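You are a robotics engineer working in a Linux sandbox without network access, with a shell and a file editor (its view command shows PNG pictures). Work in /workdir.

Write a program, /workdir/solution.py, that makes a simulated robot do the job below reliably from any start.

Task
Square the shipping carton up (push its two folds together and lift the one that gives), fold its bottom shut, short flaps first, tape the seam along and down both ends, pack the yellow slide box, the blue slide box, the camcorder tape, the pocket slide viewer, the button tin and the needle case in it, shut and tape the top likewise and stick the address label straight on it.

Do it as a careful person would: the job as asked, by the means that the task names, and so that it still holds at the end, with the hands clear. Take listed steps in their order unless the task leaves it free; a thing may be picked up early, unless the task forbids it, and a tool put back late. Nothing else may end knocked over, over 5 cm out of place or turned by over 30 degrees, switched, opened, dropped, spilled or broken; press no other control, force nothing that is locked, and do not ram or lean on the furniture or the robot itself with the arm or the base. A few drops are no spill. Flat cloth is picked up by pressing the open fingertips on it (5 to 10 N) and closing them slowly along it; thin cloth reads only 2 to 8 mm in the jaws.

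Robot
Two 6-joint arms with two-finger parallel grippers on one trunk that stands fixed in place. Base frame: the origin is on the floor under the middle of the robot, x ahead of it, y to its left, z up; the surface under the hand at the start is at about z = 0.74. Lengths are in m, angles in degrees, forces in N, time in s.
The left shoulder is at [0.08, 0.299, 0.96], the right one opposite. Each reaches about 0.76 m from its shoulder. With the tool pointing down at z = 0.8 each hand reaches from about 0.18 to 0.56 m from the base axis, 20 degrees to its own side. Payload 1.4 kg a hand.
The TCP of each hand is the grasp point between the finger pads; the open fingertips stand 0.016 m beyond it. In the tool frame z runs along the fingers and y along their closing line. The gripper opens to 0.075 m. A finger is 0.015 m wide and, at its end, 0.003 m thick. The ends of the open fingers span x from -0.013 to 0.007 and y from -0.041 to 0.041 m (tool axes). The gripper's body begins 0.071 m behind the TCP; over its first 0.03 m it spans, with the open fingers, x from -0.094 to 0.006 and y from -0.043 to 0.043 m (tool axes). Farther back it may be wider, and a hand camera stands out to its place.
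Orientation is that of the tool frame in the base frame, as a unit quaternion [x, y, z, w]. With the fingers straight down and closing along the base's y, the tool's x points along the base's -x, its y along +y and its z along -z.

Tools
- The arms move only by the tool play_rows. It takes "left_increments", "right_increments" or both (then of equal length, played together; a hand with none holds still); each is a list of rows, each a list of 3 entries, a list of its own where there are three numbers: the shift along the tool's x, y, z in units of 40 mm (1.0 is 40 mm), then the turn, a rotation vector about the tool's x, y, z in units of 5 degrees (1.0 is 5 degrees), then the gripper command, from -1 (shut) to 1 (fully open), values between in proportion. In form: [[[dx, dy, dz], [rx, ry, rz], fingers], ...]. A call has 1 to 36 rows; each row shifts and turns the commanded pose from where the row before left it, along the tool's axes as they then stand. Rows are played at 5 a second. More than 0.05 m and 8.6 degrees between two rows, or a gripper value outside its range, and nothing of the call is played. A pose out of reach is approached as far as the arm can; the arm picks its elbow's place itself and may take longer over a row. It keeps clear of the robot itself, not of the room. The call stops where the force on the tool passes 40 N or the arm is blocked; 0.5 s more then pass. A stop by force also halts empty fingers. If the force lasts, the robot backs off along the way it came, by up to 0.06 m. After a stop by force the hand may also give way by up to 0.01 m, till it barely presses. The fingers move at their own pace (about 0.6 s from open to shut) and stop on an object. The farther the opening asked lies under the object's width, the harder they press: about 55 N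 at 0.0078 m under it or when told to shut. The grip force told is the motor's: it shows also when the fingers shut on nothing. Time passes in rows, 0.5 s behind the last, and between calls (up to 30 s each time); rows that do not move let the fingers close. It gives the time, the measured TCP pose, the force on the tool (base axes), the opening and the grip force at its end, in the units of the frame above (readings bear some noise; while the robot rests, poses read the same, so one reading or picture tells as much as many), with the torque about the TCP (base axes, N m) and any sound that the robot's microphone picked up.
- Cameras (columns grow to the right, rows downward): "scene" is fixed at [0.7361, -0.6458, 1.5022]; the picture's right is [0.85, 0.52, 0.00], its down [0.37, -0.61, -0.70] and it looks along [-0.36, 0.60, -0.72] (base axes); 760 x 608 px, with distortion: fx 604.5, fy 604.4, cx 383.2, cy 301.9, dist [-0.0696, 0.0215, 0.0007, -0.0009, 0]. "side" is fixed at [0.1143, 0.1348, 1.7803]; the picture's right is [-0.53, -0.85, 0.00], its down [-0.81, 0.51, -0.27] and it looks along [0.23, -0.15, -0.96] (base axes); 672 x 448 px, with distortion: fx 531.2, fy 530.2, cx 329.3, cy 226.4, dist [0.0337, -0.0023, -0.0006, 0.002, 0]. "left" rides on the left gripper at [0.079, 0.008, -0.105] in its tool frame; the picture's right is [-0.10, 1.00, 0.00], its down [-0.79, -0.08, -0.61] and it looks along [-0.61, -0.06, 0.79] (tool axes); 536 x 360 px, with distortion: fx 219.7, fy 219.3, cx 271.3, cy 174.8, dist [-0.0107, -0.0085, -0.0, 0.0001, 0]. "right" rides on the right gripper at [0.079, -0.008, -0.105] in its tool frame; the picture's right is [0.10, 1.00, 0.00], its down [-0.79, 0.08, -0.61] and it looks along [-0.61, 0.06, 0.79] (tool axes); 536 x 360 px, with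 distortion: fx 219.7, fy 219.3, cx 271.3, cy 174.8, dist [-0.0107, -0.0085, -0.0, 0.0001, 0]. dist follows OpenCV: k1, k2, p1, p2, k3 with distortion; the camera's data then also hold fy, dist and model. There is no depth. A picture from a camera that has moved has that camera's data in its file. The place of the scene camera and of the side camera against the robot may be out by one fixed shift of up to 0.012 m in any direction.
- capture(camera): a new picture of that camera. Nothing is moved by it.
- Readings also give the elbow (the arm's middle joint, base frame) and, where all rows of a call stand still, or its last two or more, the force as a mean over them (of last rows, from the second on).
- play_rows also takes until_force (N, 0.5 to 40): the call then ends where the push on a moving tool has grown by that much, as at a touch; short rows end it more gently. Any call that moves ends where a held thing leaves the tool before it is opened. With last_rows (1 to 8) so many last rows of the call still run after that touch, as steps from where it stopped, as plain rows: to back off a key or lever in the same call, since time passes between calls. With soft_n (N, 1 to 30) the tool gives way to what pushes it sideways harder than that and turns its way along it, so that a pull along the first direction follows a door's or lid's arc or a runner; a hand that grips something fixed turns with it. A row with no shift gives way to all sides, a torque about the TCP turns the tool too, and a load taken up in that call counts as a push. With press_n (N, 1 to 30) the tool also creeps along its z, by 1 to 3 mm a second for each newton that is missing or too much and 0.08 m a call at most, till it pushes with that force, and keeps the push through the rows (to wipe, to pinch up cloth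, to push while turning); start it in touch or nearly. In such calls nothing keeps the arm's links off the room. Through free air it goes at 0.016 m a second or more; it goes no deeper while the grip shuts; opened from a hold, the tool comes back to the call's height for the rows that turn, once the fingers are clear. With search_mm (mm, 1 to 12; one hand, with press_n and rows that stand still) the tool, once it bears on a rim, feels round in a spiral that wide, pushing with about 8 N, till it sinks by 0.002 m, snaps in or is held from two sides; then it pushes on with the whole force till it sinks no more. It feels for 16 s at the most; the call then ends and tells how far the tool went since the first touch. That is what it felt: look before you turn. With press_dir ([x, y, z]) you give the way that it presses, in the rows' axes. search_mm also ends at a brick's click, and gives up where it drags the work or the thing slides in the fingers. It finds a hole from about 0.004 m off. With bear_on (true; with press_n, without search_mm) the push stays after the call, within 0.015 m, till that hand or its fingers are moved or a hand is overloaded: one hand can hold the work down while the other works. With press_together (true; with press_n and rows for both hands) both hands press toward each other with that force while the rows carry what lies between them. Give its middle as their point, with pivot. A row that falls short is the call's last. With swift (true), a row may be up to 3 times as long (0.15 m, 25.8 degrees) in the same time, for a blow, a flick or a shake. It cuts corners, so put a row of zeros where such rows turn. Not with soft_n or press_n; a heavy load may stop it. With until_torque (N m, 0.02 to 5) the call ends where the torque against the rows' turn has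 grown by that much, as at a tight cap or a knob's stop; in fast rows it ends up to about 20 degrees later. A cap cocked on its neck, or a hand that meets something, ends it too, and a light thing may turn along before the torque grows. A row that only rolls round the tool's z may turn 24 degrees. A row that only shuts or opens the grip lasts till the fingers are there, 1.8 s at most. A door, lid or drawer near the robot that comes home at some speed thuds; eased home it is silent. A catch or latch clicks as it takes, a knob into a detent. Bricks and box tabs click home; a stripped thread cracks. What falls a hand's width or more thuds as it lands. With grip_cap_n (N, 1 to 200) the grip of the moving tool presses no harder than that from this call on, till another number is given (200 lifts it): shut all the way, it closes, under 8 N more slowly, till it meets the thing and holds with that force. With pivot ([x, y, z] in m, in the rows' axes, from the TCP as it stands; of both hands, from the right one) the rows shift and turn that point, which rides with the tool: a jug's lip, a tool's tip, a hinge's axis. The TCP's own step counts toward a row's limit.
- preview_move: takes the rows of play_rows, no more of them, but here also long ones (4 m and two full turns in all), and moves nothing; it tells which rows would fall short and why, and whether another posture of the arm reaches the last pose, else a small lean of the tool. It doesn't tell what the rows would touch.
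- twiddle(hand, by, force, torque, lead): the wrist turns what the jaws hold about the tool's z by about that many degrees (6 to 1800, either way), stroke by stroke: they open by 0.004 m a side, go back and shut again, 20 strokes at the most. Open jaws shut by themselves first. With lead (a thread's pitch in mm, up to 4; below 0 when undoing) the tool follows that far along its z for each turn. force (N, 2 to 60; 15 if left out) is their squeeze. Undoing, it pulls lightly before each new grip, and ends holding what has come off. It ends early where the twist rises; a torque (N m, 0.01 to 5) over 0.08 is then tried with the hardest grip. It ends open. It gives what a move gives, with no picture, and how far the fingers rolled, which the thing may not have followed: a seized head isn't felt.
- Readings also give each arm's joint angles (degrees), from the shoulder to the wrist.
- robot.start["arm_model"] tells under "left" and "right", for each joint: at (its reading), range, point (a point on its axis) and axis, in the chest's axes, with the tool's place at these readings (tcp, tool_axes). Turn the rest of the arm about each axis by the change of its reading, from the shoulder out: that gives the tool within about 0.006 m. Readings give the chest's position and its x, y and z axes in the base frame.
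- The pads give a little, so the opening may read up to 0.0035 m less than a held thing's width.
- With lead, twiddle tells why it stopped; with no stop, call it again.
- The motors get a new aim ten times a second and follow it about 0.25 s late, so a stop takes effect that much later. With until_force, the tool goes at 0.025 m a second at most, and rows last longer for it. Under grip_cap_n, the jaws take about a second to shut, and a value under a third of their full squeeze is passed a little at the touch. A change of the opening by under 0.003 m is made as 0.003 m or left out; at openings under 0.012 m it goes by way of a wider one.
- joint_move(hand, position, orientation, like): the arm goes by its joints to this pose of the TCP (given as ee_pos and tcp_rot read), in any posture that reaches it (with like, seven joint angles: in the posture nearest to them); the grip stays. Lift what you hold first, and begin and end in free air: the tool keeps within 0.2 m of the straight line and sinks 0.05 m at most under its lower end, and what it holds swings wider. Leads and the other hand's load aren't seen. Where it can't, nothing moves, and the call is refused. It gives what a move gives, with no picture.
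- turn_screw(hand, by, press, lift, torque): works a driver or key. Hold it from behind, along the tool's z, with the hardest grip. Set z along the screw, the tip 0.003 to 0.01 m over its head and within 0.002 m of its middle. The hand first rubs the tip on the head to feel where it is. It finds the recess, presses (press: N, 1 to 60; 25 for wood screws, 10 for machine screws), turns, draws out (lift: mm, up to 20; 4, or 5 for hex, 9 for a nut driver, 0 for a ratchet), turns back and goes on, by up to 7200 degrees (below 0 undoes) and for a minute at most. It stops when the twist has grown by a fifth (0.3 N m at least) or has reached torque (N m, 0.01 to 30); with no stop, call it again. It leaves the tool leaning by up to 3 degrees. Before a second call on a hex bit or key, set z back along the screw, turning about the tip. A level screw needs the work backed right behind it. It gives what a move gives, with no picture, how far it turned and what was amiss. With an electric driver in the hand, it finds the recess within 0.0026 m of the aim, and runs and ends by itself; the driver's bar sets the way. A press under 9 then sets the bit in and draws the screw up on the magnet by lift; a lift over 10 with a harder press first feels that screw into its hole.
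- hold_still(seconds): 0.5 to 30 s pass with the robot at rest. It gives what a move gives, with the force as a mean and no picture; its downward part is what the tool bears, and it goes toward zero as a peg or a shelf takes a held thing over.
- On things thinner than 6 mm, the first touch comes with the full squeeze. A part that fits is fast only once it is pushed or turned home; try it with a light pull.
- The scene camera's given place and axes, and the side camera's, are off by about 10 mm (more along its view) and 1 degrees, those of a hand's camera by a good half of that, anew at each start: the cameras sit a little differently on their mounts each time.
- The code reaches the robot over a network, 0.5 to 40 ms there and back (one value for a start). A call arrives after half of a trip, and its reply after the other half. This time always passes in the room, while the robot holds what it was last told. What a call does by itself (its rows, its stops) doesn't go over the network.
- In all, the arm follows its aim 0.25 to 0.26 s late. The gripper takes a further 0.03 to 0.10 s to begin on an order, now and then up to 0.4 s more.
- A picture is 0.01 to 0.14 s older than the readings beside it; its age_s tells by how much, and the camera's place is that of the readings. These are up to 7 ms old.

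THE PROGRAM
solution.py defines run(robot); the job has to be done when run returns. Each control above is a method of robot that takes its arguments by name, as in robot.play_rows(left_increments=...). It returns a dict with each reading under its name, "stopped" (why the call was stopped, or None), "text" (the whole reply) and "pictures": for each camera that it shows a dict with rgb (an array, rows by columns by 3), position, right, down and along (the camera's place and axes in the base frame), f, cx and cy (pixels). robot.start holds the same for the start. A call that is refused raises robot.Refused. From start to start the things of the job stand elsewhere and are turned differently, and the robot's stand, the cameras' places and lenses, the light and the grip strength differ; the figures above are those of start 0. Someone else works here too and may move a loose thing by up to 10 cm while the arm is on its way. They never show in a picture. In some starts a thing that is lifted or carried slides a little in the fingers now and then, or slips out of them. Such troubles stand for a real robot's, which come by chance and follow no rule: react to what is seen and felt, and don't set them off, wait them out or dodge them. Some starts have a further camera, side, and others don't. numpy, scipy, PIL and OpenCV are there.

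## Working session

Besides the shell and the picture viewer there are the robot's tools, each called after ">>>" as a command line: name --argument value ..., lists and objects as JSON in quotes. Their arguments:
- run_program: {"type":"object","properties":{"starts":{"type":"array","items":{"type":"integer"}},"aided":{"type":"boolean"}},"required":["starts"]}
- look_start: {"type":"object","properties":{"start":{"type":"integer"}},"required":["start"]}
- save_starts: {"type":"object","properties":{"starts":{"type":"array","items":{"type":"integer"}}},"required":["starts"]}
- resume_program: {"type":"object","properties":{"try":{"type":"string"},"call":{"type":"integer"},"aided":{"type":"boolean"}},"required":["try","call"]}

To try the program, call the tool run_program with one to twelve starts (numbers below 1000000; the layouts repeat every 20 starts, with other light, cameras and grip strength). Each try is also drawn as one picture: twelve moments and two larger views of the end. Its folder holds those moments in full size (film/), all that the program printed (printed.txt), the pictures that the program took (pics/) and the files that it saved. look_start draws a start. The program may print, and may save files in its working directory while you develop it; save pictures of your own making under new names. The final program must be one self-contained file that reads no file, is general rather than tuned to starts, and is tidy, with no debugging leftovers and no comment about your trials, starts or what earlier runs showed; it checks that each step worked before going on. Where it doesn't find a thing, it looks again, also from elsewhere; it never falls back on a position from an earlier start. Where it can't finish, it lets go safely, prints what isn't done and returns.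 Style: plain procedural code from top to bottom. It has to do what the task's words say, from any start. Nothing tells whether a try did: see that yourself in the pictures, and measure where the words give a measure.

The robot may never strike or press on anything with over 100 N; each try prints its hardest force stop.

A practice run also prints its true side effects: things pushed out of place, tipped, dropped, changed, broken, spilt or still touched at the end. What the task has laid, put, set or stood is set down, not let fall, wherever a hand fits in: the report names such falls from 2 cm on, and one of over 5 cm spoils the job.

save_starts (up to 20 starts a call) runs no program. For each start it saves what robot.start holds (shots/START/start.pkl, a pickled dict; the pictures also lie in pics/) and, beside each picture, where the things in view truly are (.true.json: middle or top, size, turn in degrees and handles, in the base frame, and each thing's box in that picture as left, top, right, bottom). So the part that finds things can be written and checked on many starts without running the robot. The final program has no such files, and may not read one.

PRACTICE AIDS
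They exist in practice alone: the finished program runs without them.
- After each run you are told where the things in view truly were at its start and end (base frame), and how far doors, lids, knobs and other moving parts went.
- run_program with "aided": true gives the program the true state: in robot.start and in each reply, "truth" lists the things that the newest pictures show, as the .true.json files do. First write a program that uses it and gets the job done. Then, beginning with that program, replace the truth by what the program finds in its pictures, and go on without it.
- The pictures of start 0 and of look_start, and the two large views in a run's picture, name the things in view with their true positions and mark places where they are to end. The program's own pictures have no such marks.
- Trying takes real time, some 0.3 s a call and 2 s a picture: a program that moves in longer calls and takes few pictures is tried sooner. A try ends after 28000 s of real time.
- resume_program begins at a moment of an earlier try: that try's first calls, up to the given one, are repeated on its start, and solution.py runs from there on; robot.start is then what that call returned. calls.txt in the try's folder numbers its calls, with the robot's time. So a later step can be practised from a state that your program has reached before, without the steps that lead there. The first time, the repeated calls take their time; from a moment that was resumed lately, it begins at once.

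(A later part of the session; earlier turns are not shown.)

```bash
cd /workdir && cat src/kin.py src/arm.py
```

```text
import numpy as np
import cv2
from scipy.spatial.transform import Rotation as Rot
from scipy.optimize import least_squares

HANDS = ('left', 'right')
SIDE = {'left': 1.0, 'right': -1.0}
X, Y, Z = np.eye(3)
DOWN = np.diag([-1.0, 1.0, -1.0])
LIMITS = np.array([[-148, 148], [-88, 118], [-70, 85], [-88, 88], [-88, 88], [-118, 118]], float)
LINKS = np.array([[0.02, 0, 0], [0, 0, 0.264], [0.245, 0, 0.06], [0.074, 0, 0], [0.1663, 0, 0], [0, 0, -0.044]])
AXES = (Z, Y, Y, Y, Z, X)
TOOL_AT_ZERO = np.array([[0, 0, 1.0], [0, 1, 0], [-1, 0, 0]])


def vec(*a):
    return np.array(a, float)


def unit(v):
    return np.asarray(v, float) / np.linalg.norm(v)


def turn(axis, degrees):
    """Rotation by the axis' length times the degrees, of which there may be many."""
    if np.ndim(degrees) == 0:
        return cv2.Rodrigues(np.asarray(axis, float) * np.radians(degrees))[0]
    return Rot.from_rotvec(np.outer(degrees, axis), degrees=True).as_matrix().reshape(*np.shape(degrees), 3, 3)


def rotvec(R):
    return np.degrees(Rot.from_matrix(R).as_rotvec())


def frame(p, R=np.eye(3)):
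    T = np.zeros(np.broadcast_shapes(np.shape(p)[:-1], R.shape[:-2]) + (4, 4))
    T[..., :3, :3], T[..., :3, 3], T[..., 3, 3] = R, p, 1
    return T


def inverse(T):
    return frame(-T[:3, :3].T @ T[:3, 3], T[:3, :3].T)


def apply(T, points):
    return np.asarray(points, float) @ T[:3, :3].T + T[:3, 3]


def joints_of(reply, hand):
    q, s = reply[hand + '_joint angles'], -SIDE[hand]
    return vec(s * q[0], q[1], q[3] - 90, q[4], -s * (q[5] - 90), s * q[6])


def chain(hand, q):
    """Tool frame, joint points and joint axes for the joint angles q."""
    R = turn(Z, 0 * q[..., 0])
    p = R @ vec(0.06, 0.3 * SIDE[hand], 0.96)
    points, axes = [], []
    for k, (axis, link) in enumerate(zip(AXES, LINKS)):
        points.append(p)
        axes.append(R @ axis)
        R = R @ turn(axis, q[..., k])
        p = p + R @ link
    return frame(p, R @ TOOL_AT_ZERO), np.stack(points, -2), np.stack(axes, -2)


def forward(hand, q):
    return chain(hand, q)[0]


def angle_of(y, x):
    return np.degrees(np.arctan2(y, x))


def joints_for(hand, T):
    """Joint angles, elbow up, that put the tool at T."""
    T = np.asarray(T)
    w = T[..., :3, :] @ vec(-0.044, 0, -0.1663, 1) - vec(0.06, 0.3 * SIDE[hand], 0.96)
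    a1 = angle_of(w[..., 1], w[..., 0])
    z = (turn(Z, -a1) @ T[..., :3, :3])[..., 2]
    pitch = (angle_of(-z[..., 2], z[..., 0]) + 90) % 360 - 90
    a5 = np.degrees(np.arcsin(np.clip(z[..., 1], -1, 1)))
    r = np.hypot(w[..., 0], w[..., 1]) - 0.02 - 0.074 * np.cos(np.radians(pitch))
    h = w[..., 2] + 0.074 * np.sin(np.radians(pitch))
    upper, fore = 0.264, np.hypot(0.245, 0.06)
    fold = (r * r + h * h - upper ** 2 - fore ** 2) / (2 * upper * fore)
    bend = np.arccos(np.clip(fold, -1, 1))
    a2 = angle_of(r, h) - angle_of(fore * np.sin(bend), upper + fore * np.cos(bend))
    a3 = np.degrees(bend) - angle_of(0.245, 0.06)
    rest = np.swapaxes(turn(Z, a1) @ turn(Y, pitch) @ turn(Z, a5), -1, -2) @ T[..., :3, :3]
    return np.stack([a1, a2, a3, pitch - a2 - a3, a5, angle_of(rest[..., 2, 1], rest[..., 1, 1])], -1)


def margin(hand, T):
    """Degrees that the nearest joint has left at the pose T."""
    q = joints_for(hand, T)
    return np.minimum(q - LIMITS[:, 0], LIMITS[:, 1] - q).min(-1)


def aim(yaw=0.0, lean=0.0, roll=0.0):
    """Tool axes: fingers leant from straight down toward the heading yaw, then rolled."""
    return turn(Z, yaw) @ turn(Y, -lean) @ DOWN @ turn(Z, roll)


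# ---------------------------------------------------------------- moving the arms

MASSES = (0.12, 1.3, 0.85, 0.46, 0.37, 0.7)
FLEX = vec(0.05, 0.068, 0.02, 0.21, 0.18, 0.2)
PLAY = vec(0, 0.2, 0.17, 0.13, 0.12, 0)
DRAG = vec(0.57, 0.065, 0.04, 0.03, 0.14, 0.11)
FRICTION = vec(0.25, 0.6, 0.7, 0.55, 0.4, 0.4)
STIFFNESS = vec(80, 80, 80, 10, 10, 10)
OPEN, SHUT = 1.0, -1.0
S = {}


class Failed(Exception):
    pass


def reading(reply, hand):
    return frame(reply[hand + '_ee_pos'], Rot.from_quat(reply[hand + '_tcp_rot']).as_matrix())


def begin(robot):
    S.update(robot=robot, reply=robot.start, fixed={}, mount={}, solids={}, carried={})
    S['command'] = {h: reading(robot.start, h) for h in HANDS}
    S['goal'] = {h: reading(robot.start, h) for h in HANDS}
    S['grip'] = {h: OPEN for h in HANDS}
    S['push'] = {h: np.zeros(3) for h in HANDS}
    S['contact'] = {h: vec(0, 0, 0.016) for h in HANDS}
    S['load'] = {h: (np.zeros(3), np.zeros(3)) for h in HANDS}
    for key in ('offset', 'lead', 'way'):
        S[key] = {h: np.zeros(6) for h in HANDS}


def droop(hand, q):
    """How far the links give under their own weight, unseen by the motors."""
    T, P, A = chain(hand, q)
    middles = np.array([P[1], (P[1] + P[2]) / 2, (P[2] + P[3]) / 2, P[3] * 0.25 + P[4] * 0.75,
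                        P[4] + 0.035 * T[:3, 2], P[4] + 0.08 * T[:3, 2]])
    arms = np.array([np.array(MASSES[j:]) @ (middles[j:] - P[j]) for j in range(6)])
    torque = (np.cross(arms, -9.81 * Z) * A).sum(1)
    return FLEX * torque + PLAY * np.tanh(torque / 0.1)


def link_angles(hand):
    """The joint angles behind the gears, but for the encoders' offsets."""
    q = (joints_of(S['reply'], hand) + joints_for(hand, reading(S['reply'], hand))) / 2
    if abs(q - joints_of(S['reply'], hand)).max() > 0.3:
        q = joints_of(S['reply'], hand)
    behind = q - joints_for(hand, S['command'][hand])
    trail = np.clip(behind, -1.5 * FRICTION, 1.5 * FRICTION)
    return q + droop(hand, q) + DRAG * trail + FLEX * STIFFNESS * np.radians(behind - trail)


def pose(hand):
    return forward(hand, link_angles(hand) + S['offset'][hand])


def width(hand):
    return S['reply'][hand + '_width']


def opening(metres):
    return float(np.clip(metres / 0.0375 - 1, -1, 1))


def between(A, B, share):
    return frame(A[:3, 3] + share * (B[:3, 3] - A[:3, 3]), A[:3, :3] @ turn(rotvec(A[:3, :3].T @ B[:3, :3]), share))


def distance(A, B):
    return np.linalg.norm(A[:3, 3] - B[:3, 3]), np.linalg.norm(rotvec(A[:3, :3].T @ B[:3, :3]))


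def play(commands, **options):
    """Send the commanded poses of one or both hands as rows."""
    count = len(next(iter(commands.values())))
    for first in range(0, count, 36):
        rows = {}
        for hand, poses in commands.items():
            rows[hand + '_increments'] = []
            for T, grip in poses[first:first + 36]:
                step = inverse(S['command'][hand]) @ T
                rows[hand + '_increments'].append(
                    [(step[:3, 3] / 0.04).tolist(), (rotvec(step[:3, :3]) / 5).tolist(), float(grip)])
                S['command'][hand], S['grip'][hand] = T, grip
        S['reply'] = S['robot'].play_rows(**rows, **options)
        short = [hand for hand in commands if f'{hand} hand out of reach' in S['reply']['text']]
        stopped = S['reply']['stopped']
        for hand in commands if stopped else short:
            S['command'][hand] = reading(S['reply'], hand)
            if not stopped:
                anchor(hand)
            S['lead'][hand], S['way'][hand] = np.zeros(6), np.zeros(6)
            S['goal'][hand], S['push'][hand] = pose(hand), np.zeros(3)
        if stopped or short:
            return stopped or 'out of reach'
    return None


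def anchor(hand):
    """Make the robot's commanded pose the one kept here."""
    T = S['command'][hand]
    S['reply'] = S['robot'].joint_move(hand=hand, position=T[:3, 3].tolist(), like=S['reply'][hand + '_joint angles'],
                                       orientation=Rot.from_matrix(T[:3, :3]).as_quat().tolist())


def give(hand, q, force, at):
    """The degrees by which the joints' aims must lead for the hand to push with the force at a point of the tool."""
    T, P, A = chain(hand, q)
    return (np.cross(apply(T, at) - P, force) * A).sum(1) * (np.degrees(1 / STIFFNESS) + FLEX)


def move(paths, speed=0.2, spin=36.0, grip=None, push=None, wait=0, least=1, **options):
    """Take the hands together through their lists of true poses."""
    paths = {h: [p] if isinstance(p, np.ndarray) and p.ndim == 2 else list(p) for h, p in paths.items()}
    legs = max(len(p) for p in paths.values())
    paths = {h: [S['goal'][h]] + p + p[-1:] * (legs - len(p)) for h, p in paths.items()}
    commands = {h: [] for h in paths}
    last = {h: (joints_for(h, S['goal'][h]), S['command'][h]) for h in paths}
    push = {h: np.asarray((push or {}).get(h, np.zeros(3)), float) for h in paths}
    for leg in range(legs):
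        far, angle = np.max([distance(p[leg], p[leg + 1]) for p in paths.values()], 0)
        count = int(max(least, np.ceil(5 * far / speed - 0.05), np.ceil(5 * angle / spin - 0.05)))
        for i in range(count):
            aims = {}
            for h, p in paths.items():
                q = joints_for(h, between(p[leg], p[leg + 1], (i + 1) / count))
                if np.any(q < LIMITS[:, 0] - 8) or np.any(q > LIMITS[:, 1] + 8) or q[2] < -76:
                    raise Failed(f'the {h} arm cannot reach a pose on its way (joints {q.round()})')
                S['way'][h] = np.clip(S['way'][h] + (q - last[h][0]) / 0.4, -1, 1)
                force = S['push'][h] + (push[h] - S['push'][h]) * (leg + (i + 1) / count) / legs
                motor = (q - S['offset'][h] - droop(h, q) + S['lead'][h] + FRICTION * S['way'][h]
                         + give(h, q, force, S['contact'][h]) + give(h, q, *S['load'][h]))
                aims[h] = q, forward(h, np.clip(motor, LIMITS[:, 0] + 0.5, LIMITS[:, 1] - 0.5))
            far, angle = np.max([distance(last[h][1], aims[h][1]) for h in paths], 0)
            parts = int(max(1, np.ceil(far / 0.049), np.ceil(angle / 8.5)))
            for h in paths:
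                fingers = S['grip'][h] if grip is None else grip.get(h, S['grip'][h])
                commands[h] += [(between(last[h][1], aims[h][1], (k + 1) / parts), fingers) for k in range(parts)]
            last = aims
    for h, p in paths.items():
        S['goal'][h], S['push'][h] = p[-1], push[h]
        commands[h] += commands[h][-1:] * wait
    stopped = play(commands, **options)
    if stopped and 'left the tool' in stopped and not S['carried']:
        return move({h: p[-1] for h, p in paths.items()}, speed, spin, grip, push, wait, least, **options)
    return stopped


def settle(hands, within=0.0015, tries=5):
    """Take out what the soft joints fall short of the goal."""
    for _ in range(tries):
        short = {h: S['goal'][h][:3, 3] - pose(h)[:3, 3] for h in hands}
        off = [h for h in hands if np.any(abs(short[h]) > within)]
        if not off:
            return
        for h in off:
            beyond = shifted(S['goal'][h], np.clip(short[h], -0.008, 0.008))
            S['lead'][h] = S['lead'][h] + joints_for(h, beyond) - joints_for(h, S['goal'][h])
        move({h: S['goal'][h] for h in off})


def force_for(hand, lead):
    """The force at the hand's point of contact that comes of the joints' aims leading by these degrees."""
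    T, P, A = chain(hand, joints_for(hand, pose(hand)))
    unit_leads = np.cross(A, apply(T, S['contact'][hand]) - P) * (np.degrees(1 / STIFFNESS) + FLEX)[:, None]
    return np.linalg.lstsq(unit_leads / FRICTION[:, None], lead / FRICTION, rcond=None)[0]


def track(paths, most=16.0, **options):
    """Take the hands pose by pose against a resistance, each time making up for what they fell short."""
    paths = {h: [p] if isinstance(p, np.ndarray) and p.ndim == 2 else list(p) for h, p in paths.items()}
    for k in range(max(len(p) for p in paths.values())):
        stopped = move({h: p[min(k, len(p) - 1)] for h, p in paths.items()}, **options)
        if stopped:
            return stopped
        for h in paths:
            pressed = S['push'][h] / (np.linalg.norm(S['push'][h]) + 1e-9)
            beyond = apply(pose(h), S['contact'][h]) - apply(S['goal'][h], S['contact'][h])
            wanted = shifted(S['goal'][h], pressed * np.clip(pressed @ beyond, -0.012, 0.006))
            lead = S['lead'][h] + 0.9 * (joints_for(h, wanted) - joints_for(h, pose(h)))
            S['lead'][h] = lead * min(1, most / (np.linalg.norm(force_for(h, lead)) + 1e-9))
    return None


def go(hand, path, grip=None, exact=False, **options):
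    stopped = move({hand: path}, grip=None if grip is None else {hand: grip}, **options)
    if exact and not stopped:
        settle([hand])
    return stopped


def fingers(hand, grip, **options):
    return play({hand: [(S['command'][hand], grip)] * 2}, **options)


def relax(hand):
    S['lead'][hand] = np.zeros(6)


def shifted(T, *by):
    return frame(T[:3, 3] + np.ravel(by), T[:3, :3])


def tip(point, R, at=(0, 0, 0.016)):
    """The pose that has the fingertips, or another spot of the tool, at the point."""
    return frame(np.asarray(point) - R @ at, R)


def swing(goals, grip=None, **options):
    """Go through free air by the joints' shortest way."""
    paths = {}
    for h, T in goals.items():
        a, b = joints_for(h, S['goal'][h]), joints_for(h, T)
        paths[h] = a, b
    count = int(max(abs(b - a).max() for a, b in paths.values()) / 14) + 1
    return move({h: [forward(h, q) for q in np.linspace(a, b, count + 1)[1:]] for h, (a, b) in paths.items()},
                grip=grip, **options)


# ---------------------------------------------------------------- keeping clear

PARK = {h: frame([0.27, 0.30 * SIDE[h], 1.07], aim(0, 25)) for h in HANDS}
STAND = [(frame([0, 0, 0.77]), (0.165, 0.42, 0.075)), (frame([0, 0, 1.1]), (0.035, 0.035, 0.4)),
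         (frame([0.5, 0, 0.649]), (0.5, 1, 0.1))]


def balls(hand, q, gap):
    """Middles and radii of balls that stand for the arm, its hand with the jaws so far apart, and its load."""
    T, P, A = chain(hand, q)
    tool = [(x, s * (gap / 2 + y), z, r) for x, y, z, r in (
        (0, 0, 0.011, 0.005), (-0.004, 0.002, -0.004, 0.008), (-0.008, 0.004, -0.022, 0.012),
        (-0.006, 0.012, -0.052, 0.015), (-0.03, 0.008, -0.045, 0.014), (-0.056, 0.012, -0.06, 0.015)) for s in (-1, 1)]
    tool += [(x, y, -0.086, 0.019) for x in (-0.01, -0.044, -0.078) for y in (-0.03, 0, 0.03)]
    tool += [(0.079, 0.008 * SIDE[hand], -0.11, 0.021), (0.045, 0, -0.12, 0.01), (0.015, 0, -0.13, 0.01),
             (-0.044, 0, -0.125, 0.033), *S['carried'].get(hand, ())]
    tool = np.array(tool)
    elbow, wrist, middle, up = P[..., 2, :], P[..., 3, :], P[..., 4, :], A[..., 4, :]
    arm = np.stack([*np.linspace(elbow, wrist, 7), (P[..., 1, :] + elbow) / 2, middle, middle + 0.06 * up,
                    (wrist + middle) / 2 + 0.035 * up], -2)
    tips = tool[:, :3] @ np.swapaxes(T[..., :3, :3], -1, -2) + T[..., None, :3, 3]
    return np.concatenate([tips, arm], -2), np.r_[tool[:, 3], np.full(11, 0.038)]


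def apart(first, second):
    (a, ra), (b, rb) = first, second
    squares = (a * a).sum(-1)[..., None] + (b * b).sum(-1)[..., None, :] - 2 * a @ np.swapaxes(b, -1, -2)
    return (np.sqrt(abs(squares)) - ra[:, None] - rb).min((-1, -2))


def room(spheres, solids, skip=0):
    """How far the balls, but for the first few, are from the boxes (frame, half sizes)."""
    least = np.ones(spheres[0].shape[:-2])
    for T, half in solids:
        out = abs((spheres[0] - T[:3, 3]) @ T[:3, :3]) - half
        gaps = np.linalg.norm(np.maximum(out, 0), axis=-1) + np.minimum(out.max(-1), 0) - spheres[1]
        least = np.minimum(least, gaps[..., skip:].min(-1))
    return least


def travel(hand, goal, grip=None, speed=0.22, spin=40.0):
    """Go to the goal by the joints, as high and far round as it takes to keep clear."""
    mate = HANDS[hand == 'left']
    other = balls(mate, joints_for(mate, S['goal'][mate]), width(mate))
    gap = max(width(hand), 0 if grip is None else (grip + 1) * 0.0375)
    a, b = joints_for(hand, S['goal'][hand]), joints_for(hand, goal)

    def raised(q, by):
        return np.clip(q + by * vec(0, -0.7, -0.3, 0.6, 0, 0), LIMITS[:, 0] + 4, LIMITS[:, 1] - 4) if by else q

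    def cost(p, q):
        far = abs((q - p) * vec(1, 1, 1, 0.6, 0.5, 0.3)).max()
        swept = balls(hand, np.linspace(p, q, int(far / 2) + 2), gap)
        free = np.minimum(apart(swept, other), room(swept, STAND + list(S['solids'].values())))
        return far * (1 + np.mean((np.maximum(0.03 - free, 0) / 0.01) ** 3)) + 2

    nodes = [a, b] + [raised(q, by) for q in (a, b, (a + b) / 2) for by in (8, 20, 36)] + [joints_for(hand, PARK[hand])]
    routes, done = {0: (0.0, [0])}, set()
    while 1 not in done:
        i = min(routes.keys() - done, key=routes.get)
        done.add(i)
        for j in set(range(len(nodes))) - done if i != 1 else ():
            routes[j] = min(routes.get(j, (np.inf, [])), (routes[i][0] + cost(nodes[i], nodes[j]), routes[i][1] + [j]))
    route = [nodes[i] for i in routes[1][1]]
    relax(hand)
    return go(hand, [forward(hand, k) for p, q in zip(route, route[1:])
                     for k in np.linspace(p, q, int(abs(q - p).max() / 14) + 2)[1:]], grip, speed=speed, spin=spin)


def shortage(share):
    return 3 * np.maximum(1 - share, 0) ** 2


def merit(hand, paths, solids, gap=0.0):
    """What each of many paths (path, step, 4, 4) is worth by the reach and the room that it leaves."""
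    swept = balls(hand, joints_for(hand, paths), gap)
    free = np.minimum(room(swept, solids), room(swept, STAND, 6)).min(1)
    return -shortage(margin(hand, paths).min(1) / 12) - shortage((free + 0.004) / 0.012)
```

```bash
cd /workdir && cat src/model.py src/job.py
```

```text
# ---------------------------------------------------------------- the things of the job

BOARD = 0.749
TIP = vec(0, 0, 0.016)

# The carton's frame is in its middle, with x along the seam and z toward the flaps in hand.
LONG, WIDE, HIGH, FLAP = 0.11, 0.075, 0.048, 0.075
HINGES = {'left': frame([-LONG, 0, 0.044], turn(Z, -90)), 'right': frame([LONG, 0, 0.044], turn(Z, 90)),
          'front': frame([0, -WIDE, HIGH]), 'back': frame([0, WIDE, HIGH], turn(Z, 180))}
ON_FLAPS, ON_SIDE, ON_BOTTOM = BOARD + 0.124, BOARD + 0.077, BOARD + 0.05
LYING = np.array([-Y, Z, -X]).T

# The gun's frame has x from the handle to the nose and z out of its upper side.
ROLLER = vec(0.141, -0.050, 0)
TURNING_GRIP = frame([-0.045, -0.0176, 0], aim(0, 0))
TAPING_GRIP = frame([-0.041, -0.0176, 0], aim(0, 0, 180))
GUN_BALLS = np.array([(x, -0.0176, 0, 0.02) for x in (-0.138, -0.105, -0.075)]
                     + [(0.038, 0.01, 0, 0.053), (0.12, -0.035, 0, 0.032)])

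# Sizes of the goods in the order of packing, each with its place: row, the hand's lean, and what it is laid on.
GOODS = {'pocket slide viewer': ((0.056, 0.060, 0.034), 1, 36, None),
         'button tin': ((0.054, 0.054, 0.026), -1, 36, None),
         'yellow slide box': ((0.075, 0.054, 0.030), 1, 8, None),
         'blue slide box': ((0.075, 0.054, 0.030), -1, 8, None),
         'camcorder tape': ((0.075, 0.053, 0.018), 0.6, 8, 'yellow slide box'),
         'needle case': ((0.080, 0.030, 0.020), -1, 8, 'blue slide box')}


def flap(name, angle=0):
    """Frame of a flap folded in by the angle: x along its crease, y out of its inner face."""
    return S['carton'] @ HINGES[name] @ frame([0, 0, 0], turn(X, -angle))


def heading(T):
    return angle_of(T[1, 0], T[0, 0])


def placed(x, y, z, yaw):
    return frame([x, y, z], turn(Z, yaw))


# ---------------------------------------------------------------- small moves

def require(fact, trouble):
    if not fact:
        raise Failed(trouble)


def drawn_back(T, by):
    return T @ frame([0, 0, -by])


def height(hand):
    return apply(pose(hand), S['contact'][hand])[2]


def set_carton(C, reach=HIGH + FLAP):
    S['carton'] = C
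    S['solids']['carton'] = (C @ frame([0, 0, (reach - HIGH - FLAP) / 2]), (LONG, WIDE, (reach + HIGH + FLAP) / 2))


def take_flap(hand, before, hold):
    S['contact'][hand] = np.zeros(3)
    travel(hand, before, opening(0.04))
    go(hand, hold, speed=0.08, exact=True)
    fingers(hand, SHUT)
    note('take')  #D
    require(0.0008 < width(hand) < 0.008, 'the hand did not get hold of a flap')


def let_go(hand, *way, gap=0.03):
    fingers(hand, opening(gap))
    relax(hand)
    go(hand, list(way) or drawn_back(S['goal'][hand], 0.06), speed=0.12)


# ---------------------------------------------------------------- squaring the carton up

def lift_fold(flat):
    """Pin the lower wall by the strip of its flap that shows, push the right fold toward it and lift that fold."""
    S['contact'] = {'left': vec(0.006, 0.003, 0.016), 'right': vec(0, -0.0375, 0.016)}
    floor = dict.fromkeys(HANDS, BOARD)
    slant = turn(X, -np.interp(flat[1, 3], [-0.1, 0.08], [48, 25])) @ aim(0, -8)

    def pin(x, z):
        return flat @ tip([x, -0.015, floor['left'] + z], slant, S['contact']['left'])

    def pad(y, z, lean):
        return flat @ tip([0.109, y, floor['right'] + z], turn(X, lean) @ aim(), S['contact']['right'])

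    def touch(hand, T):
        go(hand, shifted(T, 0, 0, 0.022), speed=0.1)
        go(hand, T, speed=0.04, push={hand: -5 * Z})
        return height(hand)

    travel('left', pin(0.136, 0.05), SHUT)
    floor['left'] = touch('left', pin(0.136, 0))
    x = 0.116 + (S['goal']['left'] - pose('left'))[0, 3]
    for _ in range(12):
        layers = (touch('left', pin(x, 0.003)) - floor['left']) / 0.0035
        print('layers', round(x, 4), round(layers, 2), apply(pose('left'), S['contact']['left']))  #D
        if abs(layers - 1) < 0.5:
            break
        x += 0.0018 if layers > 1 else -0.005
    require(abs(layers - 1) < 0.5, 'the fingertips did not find the edge of the flat carton')
    go('left', pin(x - 0.001, 0.003), push={'left': [-1, 0, -16]}, least=4)
    travel('right', pad(-0.267, 0.07, 10), OPEN)
    go('right', pad(-0.267, 0.03, 12), speed=0.1, exact=True)
    floor['right'] = touch('right', pad(-0.266, 0, 14))
    print('floor', floor)  #D
    go('right', pad(-0.258, 0.002, 17), speed=0.03)
    note('pin', 'left', 'right', 'scene')  #D
    arc = [(a, -0.107 - 0.147 * np.cos(np.radians(a)), 0.147 * np.sin(np.radians(a)) - 0.003)
           for a in (2, 6, 12, 20, 30, 40, 50, 58)]
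    for a, y, z in arc:
        move({'left': S['goal']['left'], 'right': pad(y, z, min(28, 15 + a))}, speed=0.05, least=3,
             push={'left': [-1, -5, -16], 'right': [0, 5 if a < 3 else 7, 0]})
    note('lifted', 'scene')  #D
    assert force('right')[1] > 1.5  #D
    move({'left': S['goal']['left'], 'right': [pad(y - 0.006, z, 28) for _, y, z in arc[:2:-1]]}, speed=0.06,
         push={'left': [0, 0, -16]})
    go('left', pin(0.115, 0.003), least=3)
    for hand in HANDS:
        relax(hand)
    move({'left': [pin(0.125, 0.02), pin(0.125, 0.09)], 'right': [pad(-0.27, 0.06, 20), pad(-0.28, 0.11, 10)]}, speed=0.1)


def push_folds(flat):
    """Push the two folds together and past square, so that the creases keep the tube open."""
    S['contact'] = dict.fromkeys(HANDS, TIP)
    away = vec(0.07, -np.clip(flat[1, 3], 0.08, 0.145))

    def both(a, slack=0.0):
        share = 1 if slack else np.clip((a - 25) / 60, 0, 1)
        x, y = away * share
        c, s = 2 * WIDE * np.cos(np.radians(a)), 2 * WIDE * np.sin(np.radians(a))
        leans = 50 if slack else np.interp(a, [40, 120], [10, 50]), np.interp(a, [15, 60], [8, 0])
        return {'left': flat @ tip([x, y + 0.116 + slack / 2, BOARD + 0.0015], turn(X, -leans[0]) @ aim(0, 8 * share)),
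                'right': flat @ tip([x, y - 0.118 - c - slack, BOARD - 0.015 + s], turn(X, leans[1]) @ aim(0, 15 * share))}

    beside = {hand: shifted(both(15)[hand], 0, 0.008 * SIDE[hand], 0.001) for hand in HANDS}
    move({hand: shifted(beside[hand], 0, 0, 0.08) for hand in HANDS}, grip=dict.fromkeys(HANDS, SHUT))
    settle(HANDS, 0.002)
    move(beside, speed=0.08)
    note('beside', 'scene')  #D
    for a in (25, 35, 50, 65, 85, 105, 125):
        move(both(a), speed=0.07, push={'left': [0, -3, -2], 'right': [0, 3, -a / 50]}, least=3)
    S['reply'] = S['robot'].hold_still(seconds=8)
    note('over', 'scene')  #D
    move({hand: [both(a, 0.004)[hand] for a in range(125, 60, -10)] for hand in HANDS}, speed=0.06)
    for hand in HANDS:
        relax(hand)
    move({'left': [shifted(S['goal']['left'], 0, 0.015, 0.03), shifted(S['goal']['left'], 0, 0.03, 0.16)],
          'right': shifted(S['goal']['right'], 0, -0.1, 0.06)}, speed=0.15)
    return flat @ frame([away[0], away[1] - 0.02, ON_SIDE], LYING)


def stand_up(goal):
    """Take the lying carton by its upper flap and stand it on its far end."""
    C = S['carton']
    C = C @ frame(turn(Z, S['skew']) @ (WIDE * Y) - WIDE * Y)
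    hold, edge = frame([0.01, WIDE, 0.105], aim(0, 45)), apply(C, [0, -WIDE, BOARD - goal[2, 3]])

    def tipped(a):
        return frame(edge, turn(C[:3, 0], -a)) @ frame(-edge) @ C

    first = frame((C @ hold)[:3, 3], (tipped(26) @ hold)[:3, :3])
    S['contact']['left'] = np.zeros(3)
    S['solids']['carton'] = (C @ frame([-0.02, 0, 0]), (0.13, WIDE, 0.11))
    travel('right', PARK['right'])
    travel('left', shifted(first, C[:3, :3] @ vec(-0.025, 0, 0.04)), opening(0.07))
    go('left', first, speed=0.06)
    go('left', tipped(26) @ hold, opening(0.008), speed=0.08)
    fingers('left', SHUT)
    note('tipped', 'scene', 'left')  #D
    require(0.0008 < width('left') < 0.008, 'the hand did not get hold of the lying carton')
    halfway = frame([*(C[:2, 3] + goal[:2, 3]) / 2, tipped(60)[2, 3] + 0.01], tipped(60)[:3, :3])
    go('left', [halfway @ hold, shifted(goal, 0, 0, 0.02) @ hold], speed=0.1, spin=30, exact=True)
    go('left', shifted(goal, 0, 0, -0.001) @ hold, speed=0.03)
    let_go('left')
    set_carton(goal @ frame(WIDE * Y - turn(Z, S['skew']) @ (WIDE * Y)))


def turn_over():
    """Pinch the carton's ends near its front wall, so that it swings onto its back as it is lifted."""
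    C = S['carton']
    S['contact'] = dict.fromkeys(HANDS, TIP)
    slant = {'left': aim(30, 50, -45), 'right': aim(125, 58, 40)}

    def pinch(T, out=0.0):
        return {h: T @ tip([-SIDE[h] * (0.116 + out), 0, 0], slant[h]) for h in HANDS}

    def carry(T, force=7, **options):
        move(pinch(T), push={h: force * SIDE[h] * T[:3, 0] for h in HANDS}, **options)

    axle = C @ frame([0, -0.052, -0.012])
    down = placed(0.39, S['bay'], ON_SIDE + 0.052, -85)
    for hand in HANDS:
        travel(hand, shifted(pinch(axle, 0.035)[hand], 0, 0, 0.02), SHUT)
    move(pinch(axle, 0.01), speed=0.08)
    settle(HANDS, 0.002)
    carry(axle, least=4)
    note('pinched', 'scene')  #D
    carry(shifted(between(axle, down, 0.3), -0.01, 0, 0.065), speed=0.08)
    note('hung', 'scene')  #D
    carry(shifted(down, -0.02, 0, 0.04), speed=0.08)
    carry(shifted(down, 0, 0, -0.002), speed=0.05)
    note('laid', 'scene')  #D
    carry(down, 0, least=3)
    move({h: [pinch(down, 0.03)[h], shifted(pinch(down, 0.05)[h], 0, 0, 0.06)] for h in HANDS}, speed=0.1)
    set_carton(down @ frame([0, 0, -0.052], turn(X, 90)) @ frame([0, 0, -0.012]))


# ---------------------------------------------------------------- folding the flaps

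def fold_short(hand, R, along):
    """Fold the short flap on the hand's side well in, while the other hand holds the front flap."""
    mate = HANDS[hand == 'left']
    S['contact'][hand] = TIP

    def on(a, out=0.004):
        point = [np.interp(a, [40, 110], [along, along / 2]), -out, 0.057]
        return tip(apply(flap(hand, a), point), S['carton'][:3, :3] @ R)

    travel(hand, shifted(on(0, 0.045), 0, 0, 0.01), SHUT)
    go(hand, on(0, 0.025), speed=0.08, exact=True)
    for a in (0, 15, 35, 60, 85, 105):
        force = min(5.5, 2.5 + a / 5) * flap(hand, a)[:3, 1]
        move({hand: on(a), mate: S['goal'][mate]}, push={hand: force, mate: force * [-1, -1, 0]}, speed=0.07, least=2)
        note(f'{hand}{a}', 'scene')  #D
    S['reply'] = S['robot'].hold_still(seconds=3)
    move({hand: [on(85, 0.006), on(55, 0.008), shifted(on(40, 0.01), 0, 0, 0.045)], mate: S['goal'][mate]}, speed=0.1)


def end_of(name, a):
    """The left hand's hold on the end of a long flap."""
    way = 1 if name == 'front' else -1
    return flap(name, a) @ frame([-0.092 * way, 0, 0.052], aim(90 - 90 * way, 55))


def fold_flaps(level, bay):
    near, far = placed(0.34, S['bay'], level, -62), placed(0.43, bay, level, -46)
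    hold = frame([-0.05, 0, 0.057], aim(0, 45))
    front = shifted(flap('front'), S['carton'][:3, :3] @ (WIDE * Y - turn(Z, S['skew']) @ (WIDE * Y)))
    take_flap('left', drawn_back(front @ hold, 0.06), front @ hold)
    set_carton(near)
    go('left', flap('front') @ hold, speed=0.06)
    find_carton({}, 'right')
    fold_short('right', aim(90, 10), -0.043)
    find_carton({'right': 58}, 'right')
    hold = flap('front', -5) @ frame([0.085, 0, 0.048], aim(180, 10))
    beside = shifted(hold, S['carton'][:3, :3] @ vec(0.06, 0, 0.015))
    take_flap('right', beside, hold)
    let_go('left')
    fold_short('left', aim(-10, 40, -15), 0.03)
    find_carton({'left': 58, 'right': 58}, 'left')
    take_flap('left', drawn_back(end_of('front', 0), 0.06), end_of('front', 0))
    let_go('right', beside)
    mark('shorts')  #D

    # The right hand lies along both short flaps, or the long ones would jam on their edges.
    def iron(z):
        return S['carton'] @ tip([-0.058, 0.017, z], aim(180, 40, 180), [-0.007, 0, 0.016])

    find_carton({'left': 58, 'right': 58}, 'right')
    S['contact']['right'] = vec(-0.05, 0, -0.027)
    travel('right', iron(0.135), SHUT)
    go('right', iron(0.088), speed=0.08, exact=True)
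    go('right', iron(0.042), push={'right': -4 * Z}, speed=0.05)
    note('iron', 'scene', 'left')  #D
    go('left', [end_of('front', a) for a in (14, 28, 46)], push={'left': -3 * Z}, spin=25)
    note('half', 'scene')  #D
    relax('right')
    go('right', [iron(0.075), S['carton'] @ tip([-0.04, 0.02, 0.15], aim(155, 45, 160))], speed=0.1)
    set_carton(far)
    go('left', end_of('front', 46), push={'left': -2 * Z}, speed=0.06)
    note('moved', 'scene')  #D

    def on_front(a, out=0.004):
        return tip(apply(flap('front', a), [0.05, -out, 0.052]), S['carton'][:3, :3] @ aim(90, 40))

    S['contact']['right'] = TIP
    travel('right', on_front(42, 0.05))
    find_carton({'left': 88, 'right': 88, 'front': 42}, 'right')
    go('right', on_front(42, 0.012), speed=0.08)
    track({'left': [end_of('front', a) for a in (46, 58, 68)], 'right': [on_front(a) for a in (46, 58, 68)]})
    note('front68', 'scene')  #D
    let_go('left', gap=0.022)
    track({'right': [on_front(80), on_front(90)]})
    relax('right')
    go('right', on_front(90, 0.002), push={'right': -17 * Z})
    find_carton({'left': 90, 'right': 90, 'front': 90}, 'left')
    take_flap('left', drawn_back(end_of('back', 0), 0.06), end_of('back', 0))
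    go('left', [end_of('back', a) for a in (14, 28, 46)], push={'left': -3 * Z}, spin=25)
    track({'left': [end_of('back', a) for a in (58, 70, 70)]}, most=8)
    note('back70', 'scene')  #D
    relax('left')
    go('left', end_of('back', 40))
    let_go('left', gap=0.025)
    S['contact']['left'] = TIP
    set_carton(S['carton'], 0.1)
    travel('left', on_seam(0.13, 0.016), OPEN)
    track({'left': [on_seam(z, y) for z, y in ((0.095, 0.016), (0.075, 0.01), (0.06, 0.004), (0.048, 0), (0.048, 0))]})
    go('right', on_front(90), least=3)
    relax('left')
    go('left', on_seam(0.049), push={'left': -20 * Z})
    go('right', shifted(on_front(90), 0, 0, 0.06), speed=0.08)


def on_seam(z, y=0.0):
    """The open left hand with a finger over each long flap."""
    return S['carton'] @ tip([-0.075, y, z], aim(0, 20))


# ---------------------------------------------------------------- taping

def take_gun(hold):
    G = find_gun()
    travel('right', shifted(G @ hold, 0, 0, 0.08), opening(0.056))
    G = find_gun('right')
    del S['solids']['gun']
    go('right', shifted(G @ hold, 0, 0, 0.012), speed=0.08, exact=True)
    go('right', G @ hold, speed=0.03)
    fingers('right', SHUT)
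    require(0.016 < width('right') < 0.026, 'the hand did not get hold of the tape gun')
    hold_gun(hold)
    go('right', shifted(G @ hold, 0, 0, 0.04), speed=0.08)
    return G


def hold_gun(hold):
    S['gun hold'] = hold
    S['load']['right'] = 5 * Z, apply(inverse(hold), [0.02, 0, 0])
    S['contact']['right'] = apply(inverse(hold), ROLLER)
    S['carried']['right'] = np.c_[apply(inverse(hold), GUN_BALLS[:, :3]), GUN_BALLS[:, 3]]


def lay_gun(G):
    hold = G @ S['gun hold']
    go('right', [shifted(hold, 0, 0, 0.04), shifted(hold, 0, 0, 0.01)], speed=0.1)
    S['load']['right'] = np.zeros(3), np.zeros(3)
    go('right', hold, speed=0.03)
    del S['carried']['right']
    let_go('right', shifted(hold, 0, 0, 0.08), gap=0.05)
    S['gun'] = G
    S['solids']['gun'] = G, (0.154, 0.063, 0.029)


def shift_gun(goal):
    """Move the gun over the table, turning it where it lay at first, clear of the label."""
    G = take_gun(TURNING_GRIP)
    aside = S['gun aside']
    go('right', placed(aside[0, 3], S['gun home'][1, 3], G[2, 3] + 0.04, heading(aside)) @ TURNING_GRIP, speed=0.12)
    lay_gun(goal)


def tape_seam():
    """One strip: up the right end, along the seam and down the left end, where the blade cuts it."""
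    def gun(x, z, dip):
        R = turn(Y, dip) @ turn(X, 90)
        return S['carton'] @ frame(vec(x, 0, z) - R @ ROLLER, R) @ S['gun hold']

    def roll(steps, force):
        for step in steps:
            track({'right': gun(*step)}, push={'right': S['carton'][:3, :3] @ force}, speed=0.06, most=6)
            rolled(step)  #D

    shut = dict.fromkeys(HINGES, 90)
    set_carton(S['carton'], HIGH)
    G = take_gun(TAPING_GRIP)
    go('right', shifted(G @ TAPING_GRIP, 0, 0, 0.15), speed=0.12)
    swing({'right': gun(0.19, 0.04, 105)}, speed=0.15, spin=30)
    find_gun_in_hand()
    find_carton(shut, 'left', 'right')
    go('right', gun(0.138, 0, 106), speed=0.08, exact=True)
    mark('gun')  #D
    roll([(0.124, z, 108) for z in (-0.002, 0.008, 0.02, 0.032, 0.042)], -6 * X)
    roll([(0.123, 0.052, 108)], -2 * X)
    roll([(0.119, 0.064, 105), (0.112, 0.066, 105)], 0 * X)
    roll([(x, 0.062, 100) for x in (0.108, 0.098, 0.088, 0.072, 0.055, 0.035)], -5 * Z)
    note('cells', 'scene')  #D

    # The tape now keeps the flaps shut, and the left hand holds the carton from beside the seam.
    edge = S['carton'] @ tip([-0.06, 0.052, 0.05], aim(-50, 48, -40))
    go('left', on_seam(0.05), least=3)
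    go('left', [on_seam(0.075), shifted(edge, 0, 0, 0.025)], SHUT, speed=0.1, exact=True)
    go('left', edge, push={'left': -4 * Z}, speed=0.05)
    go('left', edge, push={'left': -18 * Z}, least=4)
    note('edge', 'scene')  #D
    roll([(x, 0.062, np.interp(x, [-0.06, 0.035], [35, 100])) for x in np.arange(0.02, -0.112, -0.016)], -5 * Z)
    roll([(-0.117, 0.064, 35), (-0.127, 0.056, 35), (-0.128, 0.047, 35)], 0 * X)
    roll([(-0.124, z, 33) for z in (0.044, 0.034, 0.022, 0.01, 0.002)], 6 * X)
    note('wall2', 'scene')  #D
    roll([(-0.124, 0.002, dip) for dip in (42, 50, 58)], 6 * X)
    relax('right')
    go('right', gun(-0.15, 0.004, 40), speed=0.06)
    go('left', edge, least=4)
    go('left', shifted(edge, 0, 0, 0.04), speed=0.1)
    mark('taped')  #D
    travel('left', PARK['left'], OPEN)
    go('right', [gun(-0.15, 0.1, 40), gun(0.02, 0.1, 90), gun(0.19, 0.1, 105)], speed=0.15)
    swing({'right': shifted(S['gun aside'] @ S['gun hold'], 0, 0, 0.15)}, speed=0.15, spin=30)
    find_gun_in_hand()
    lay_gun(S['gun aside'])
    find_carton(shut, 'right')
```

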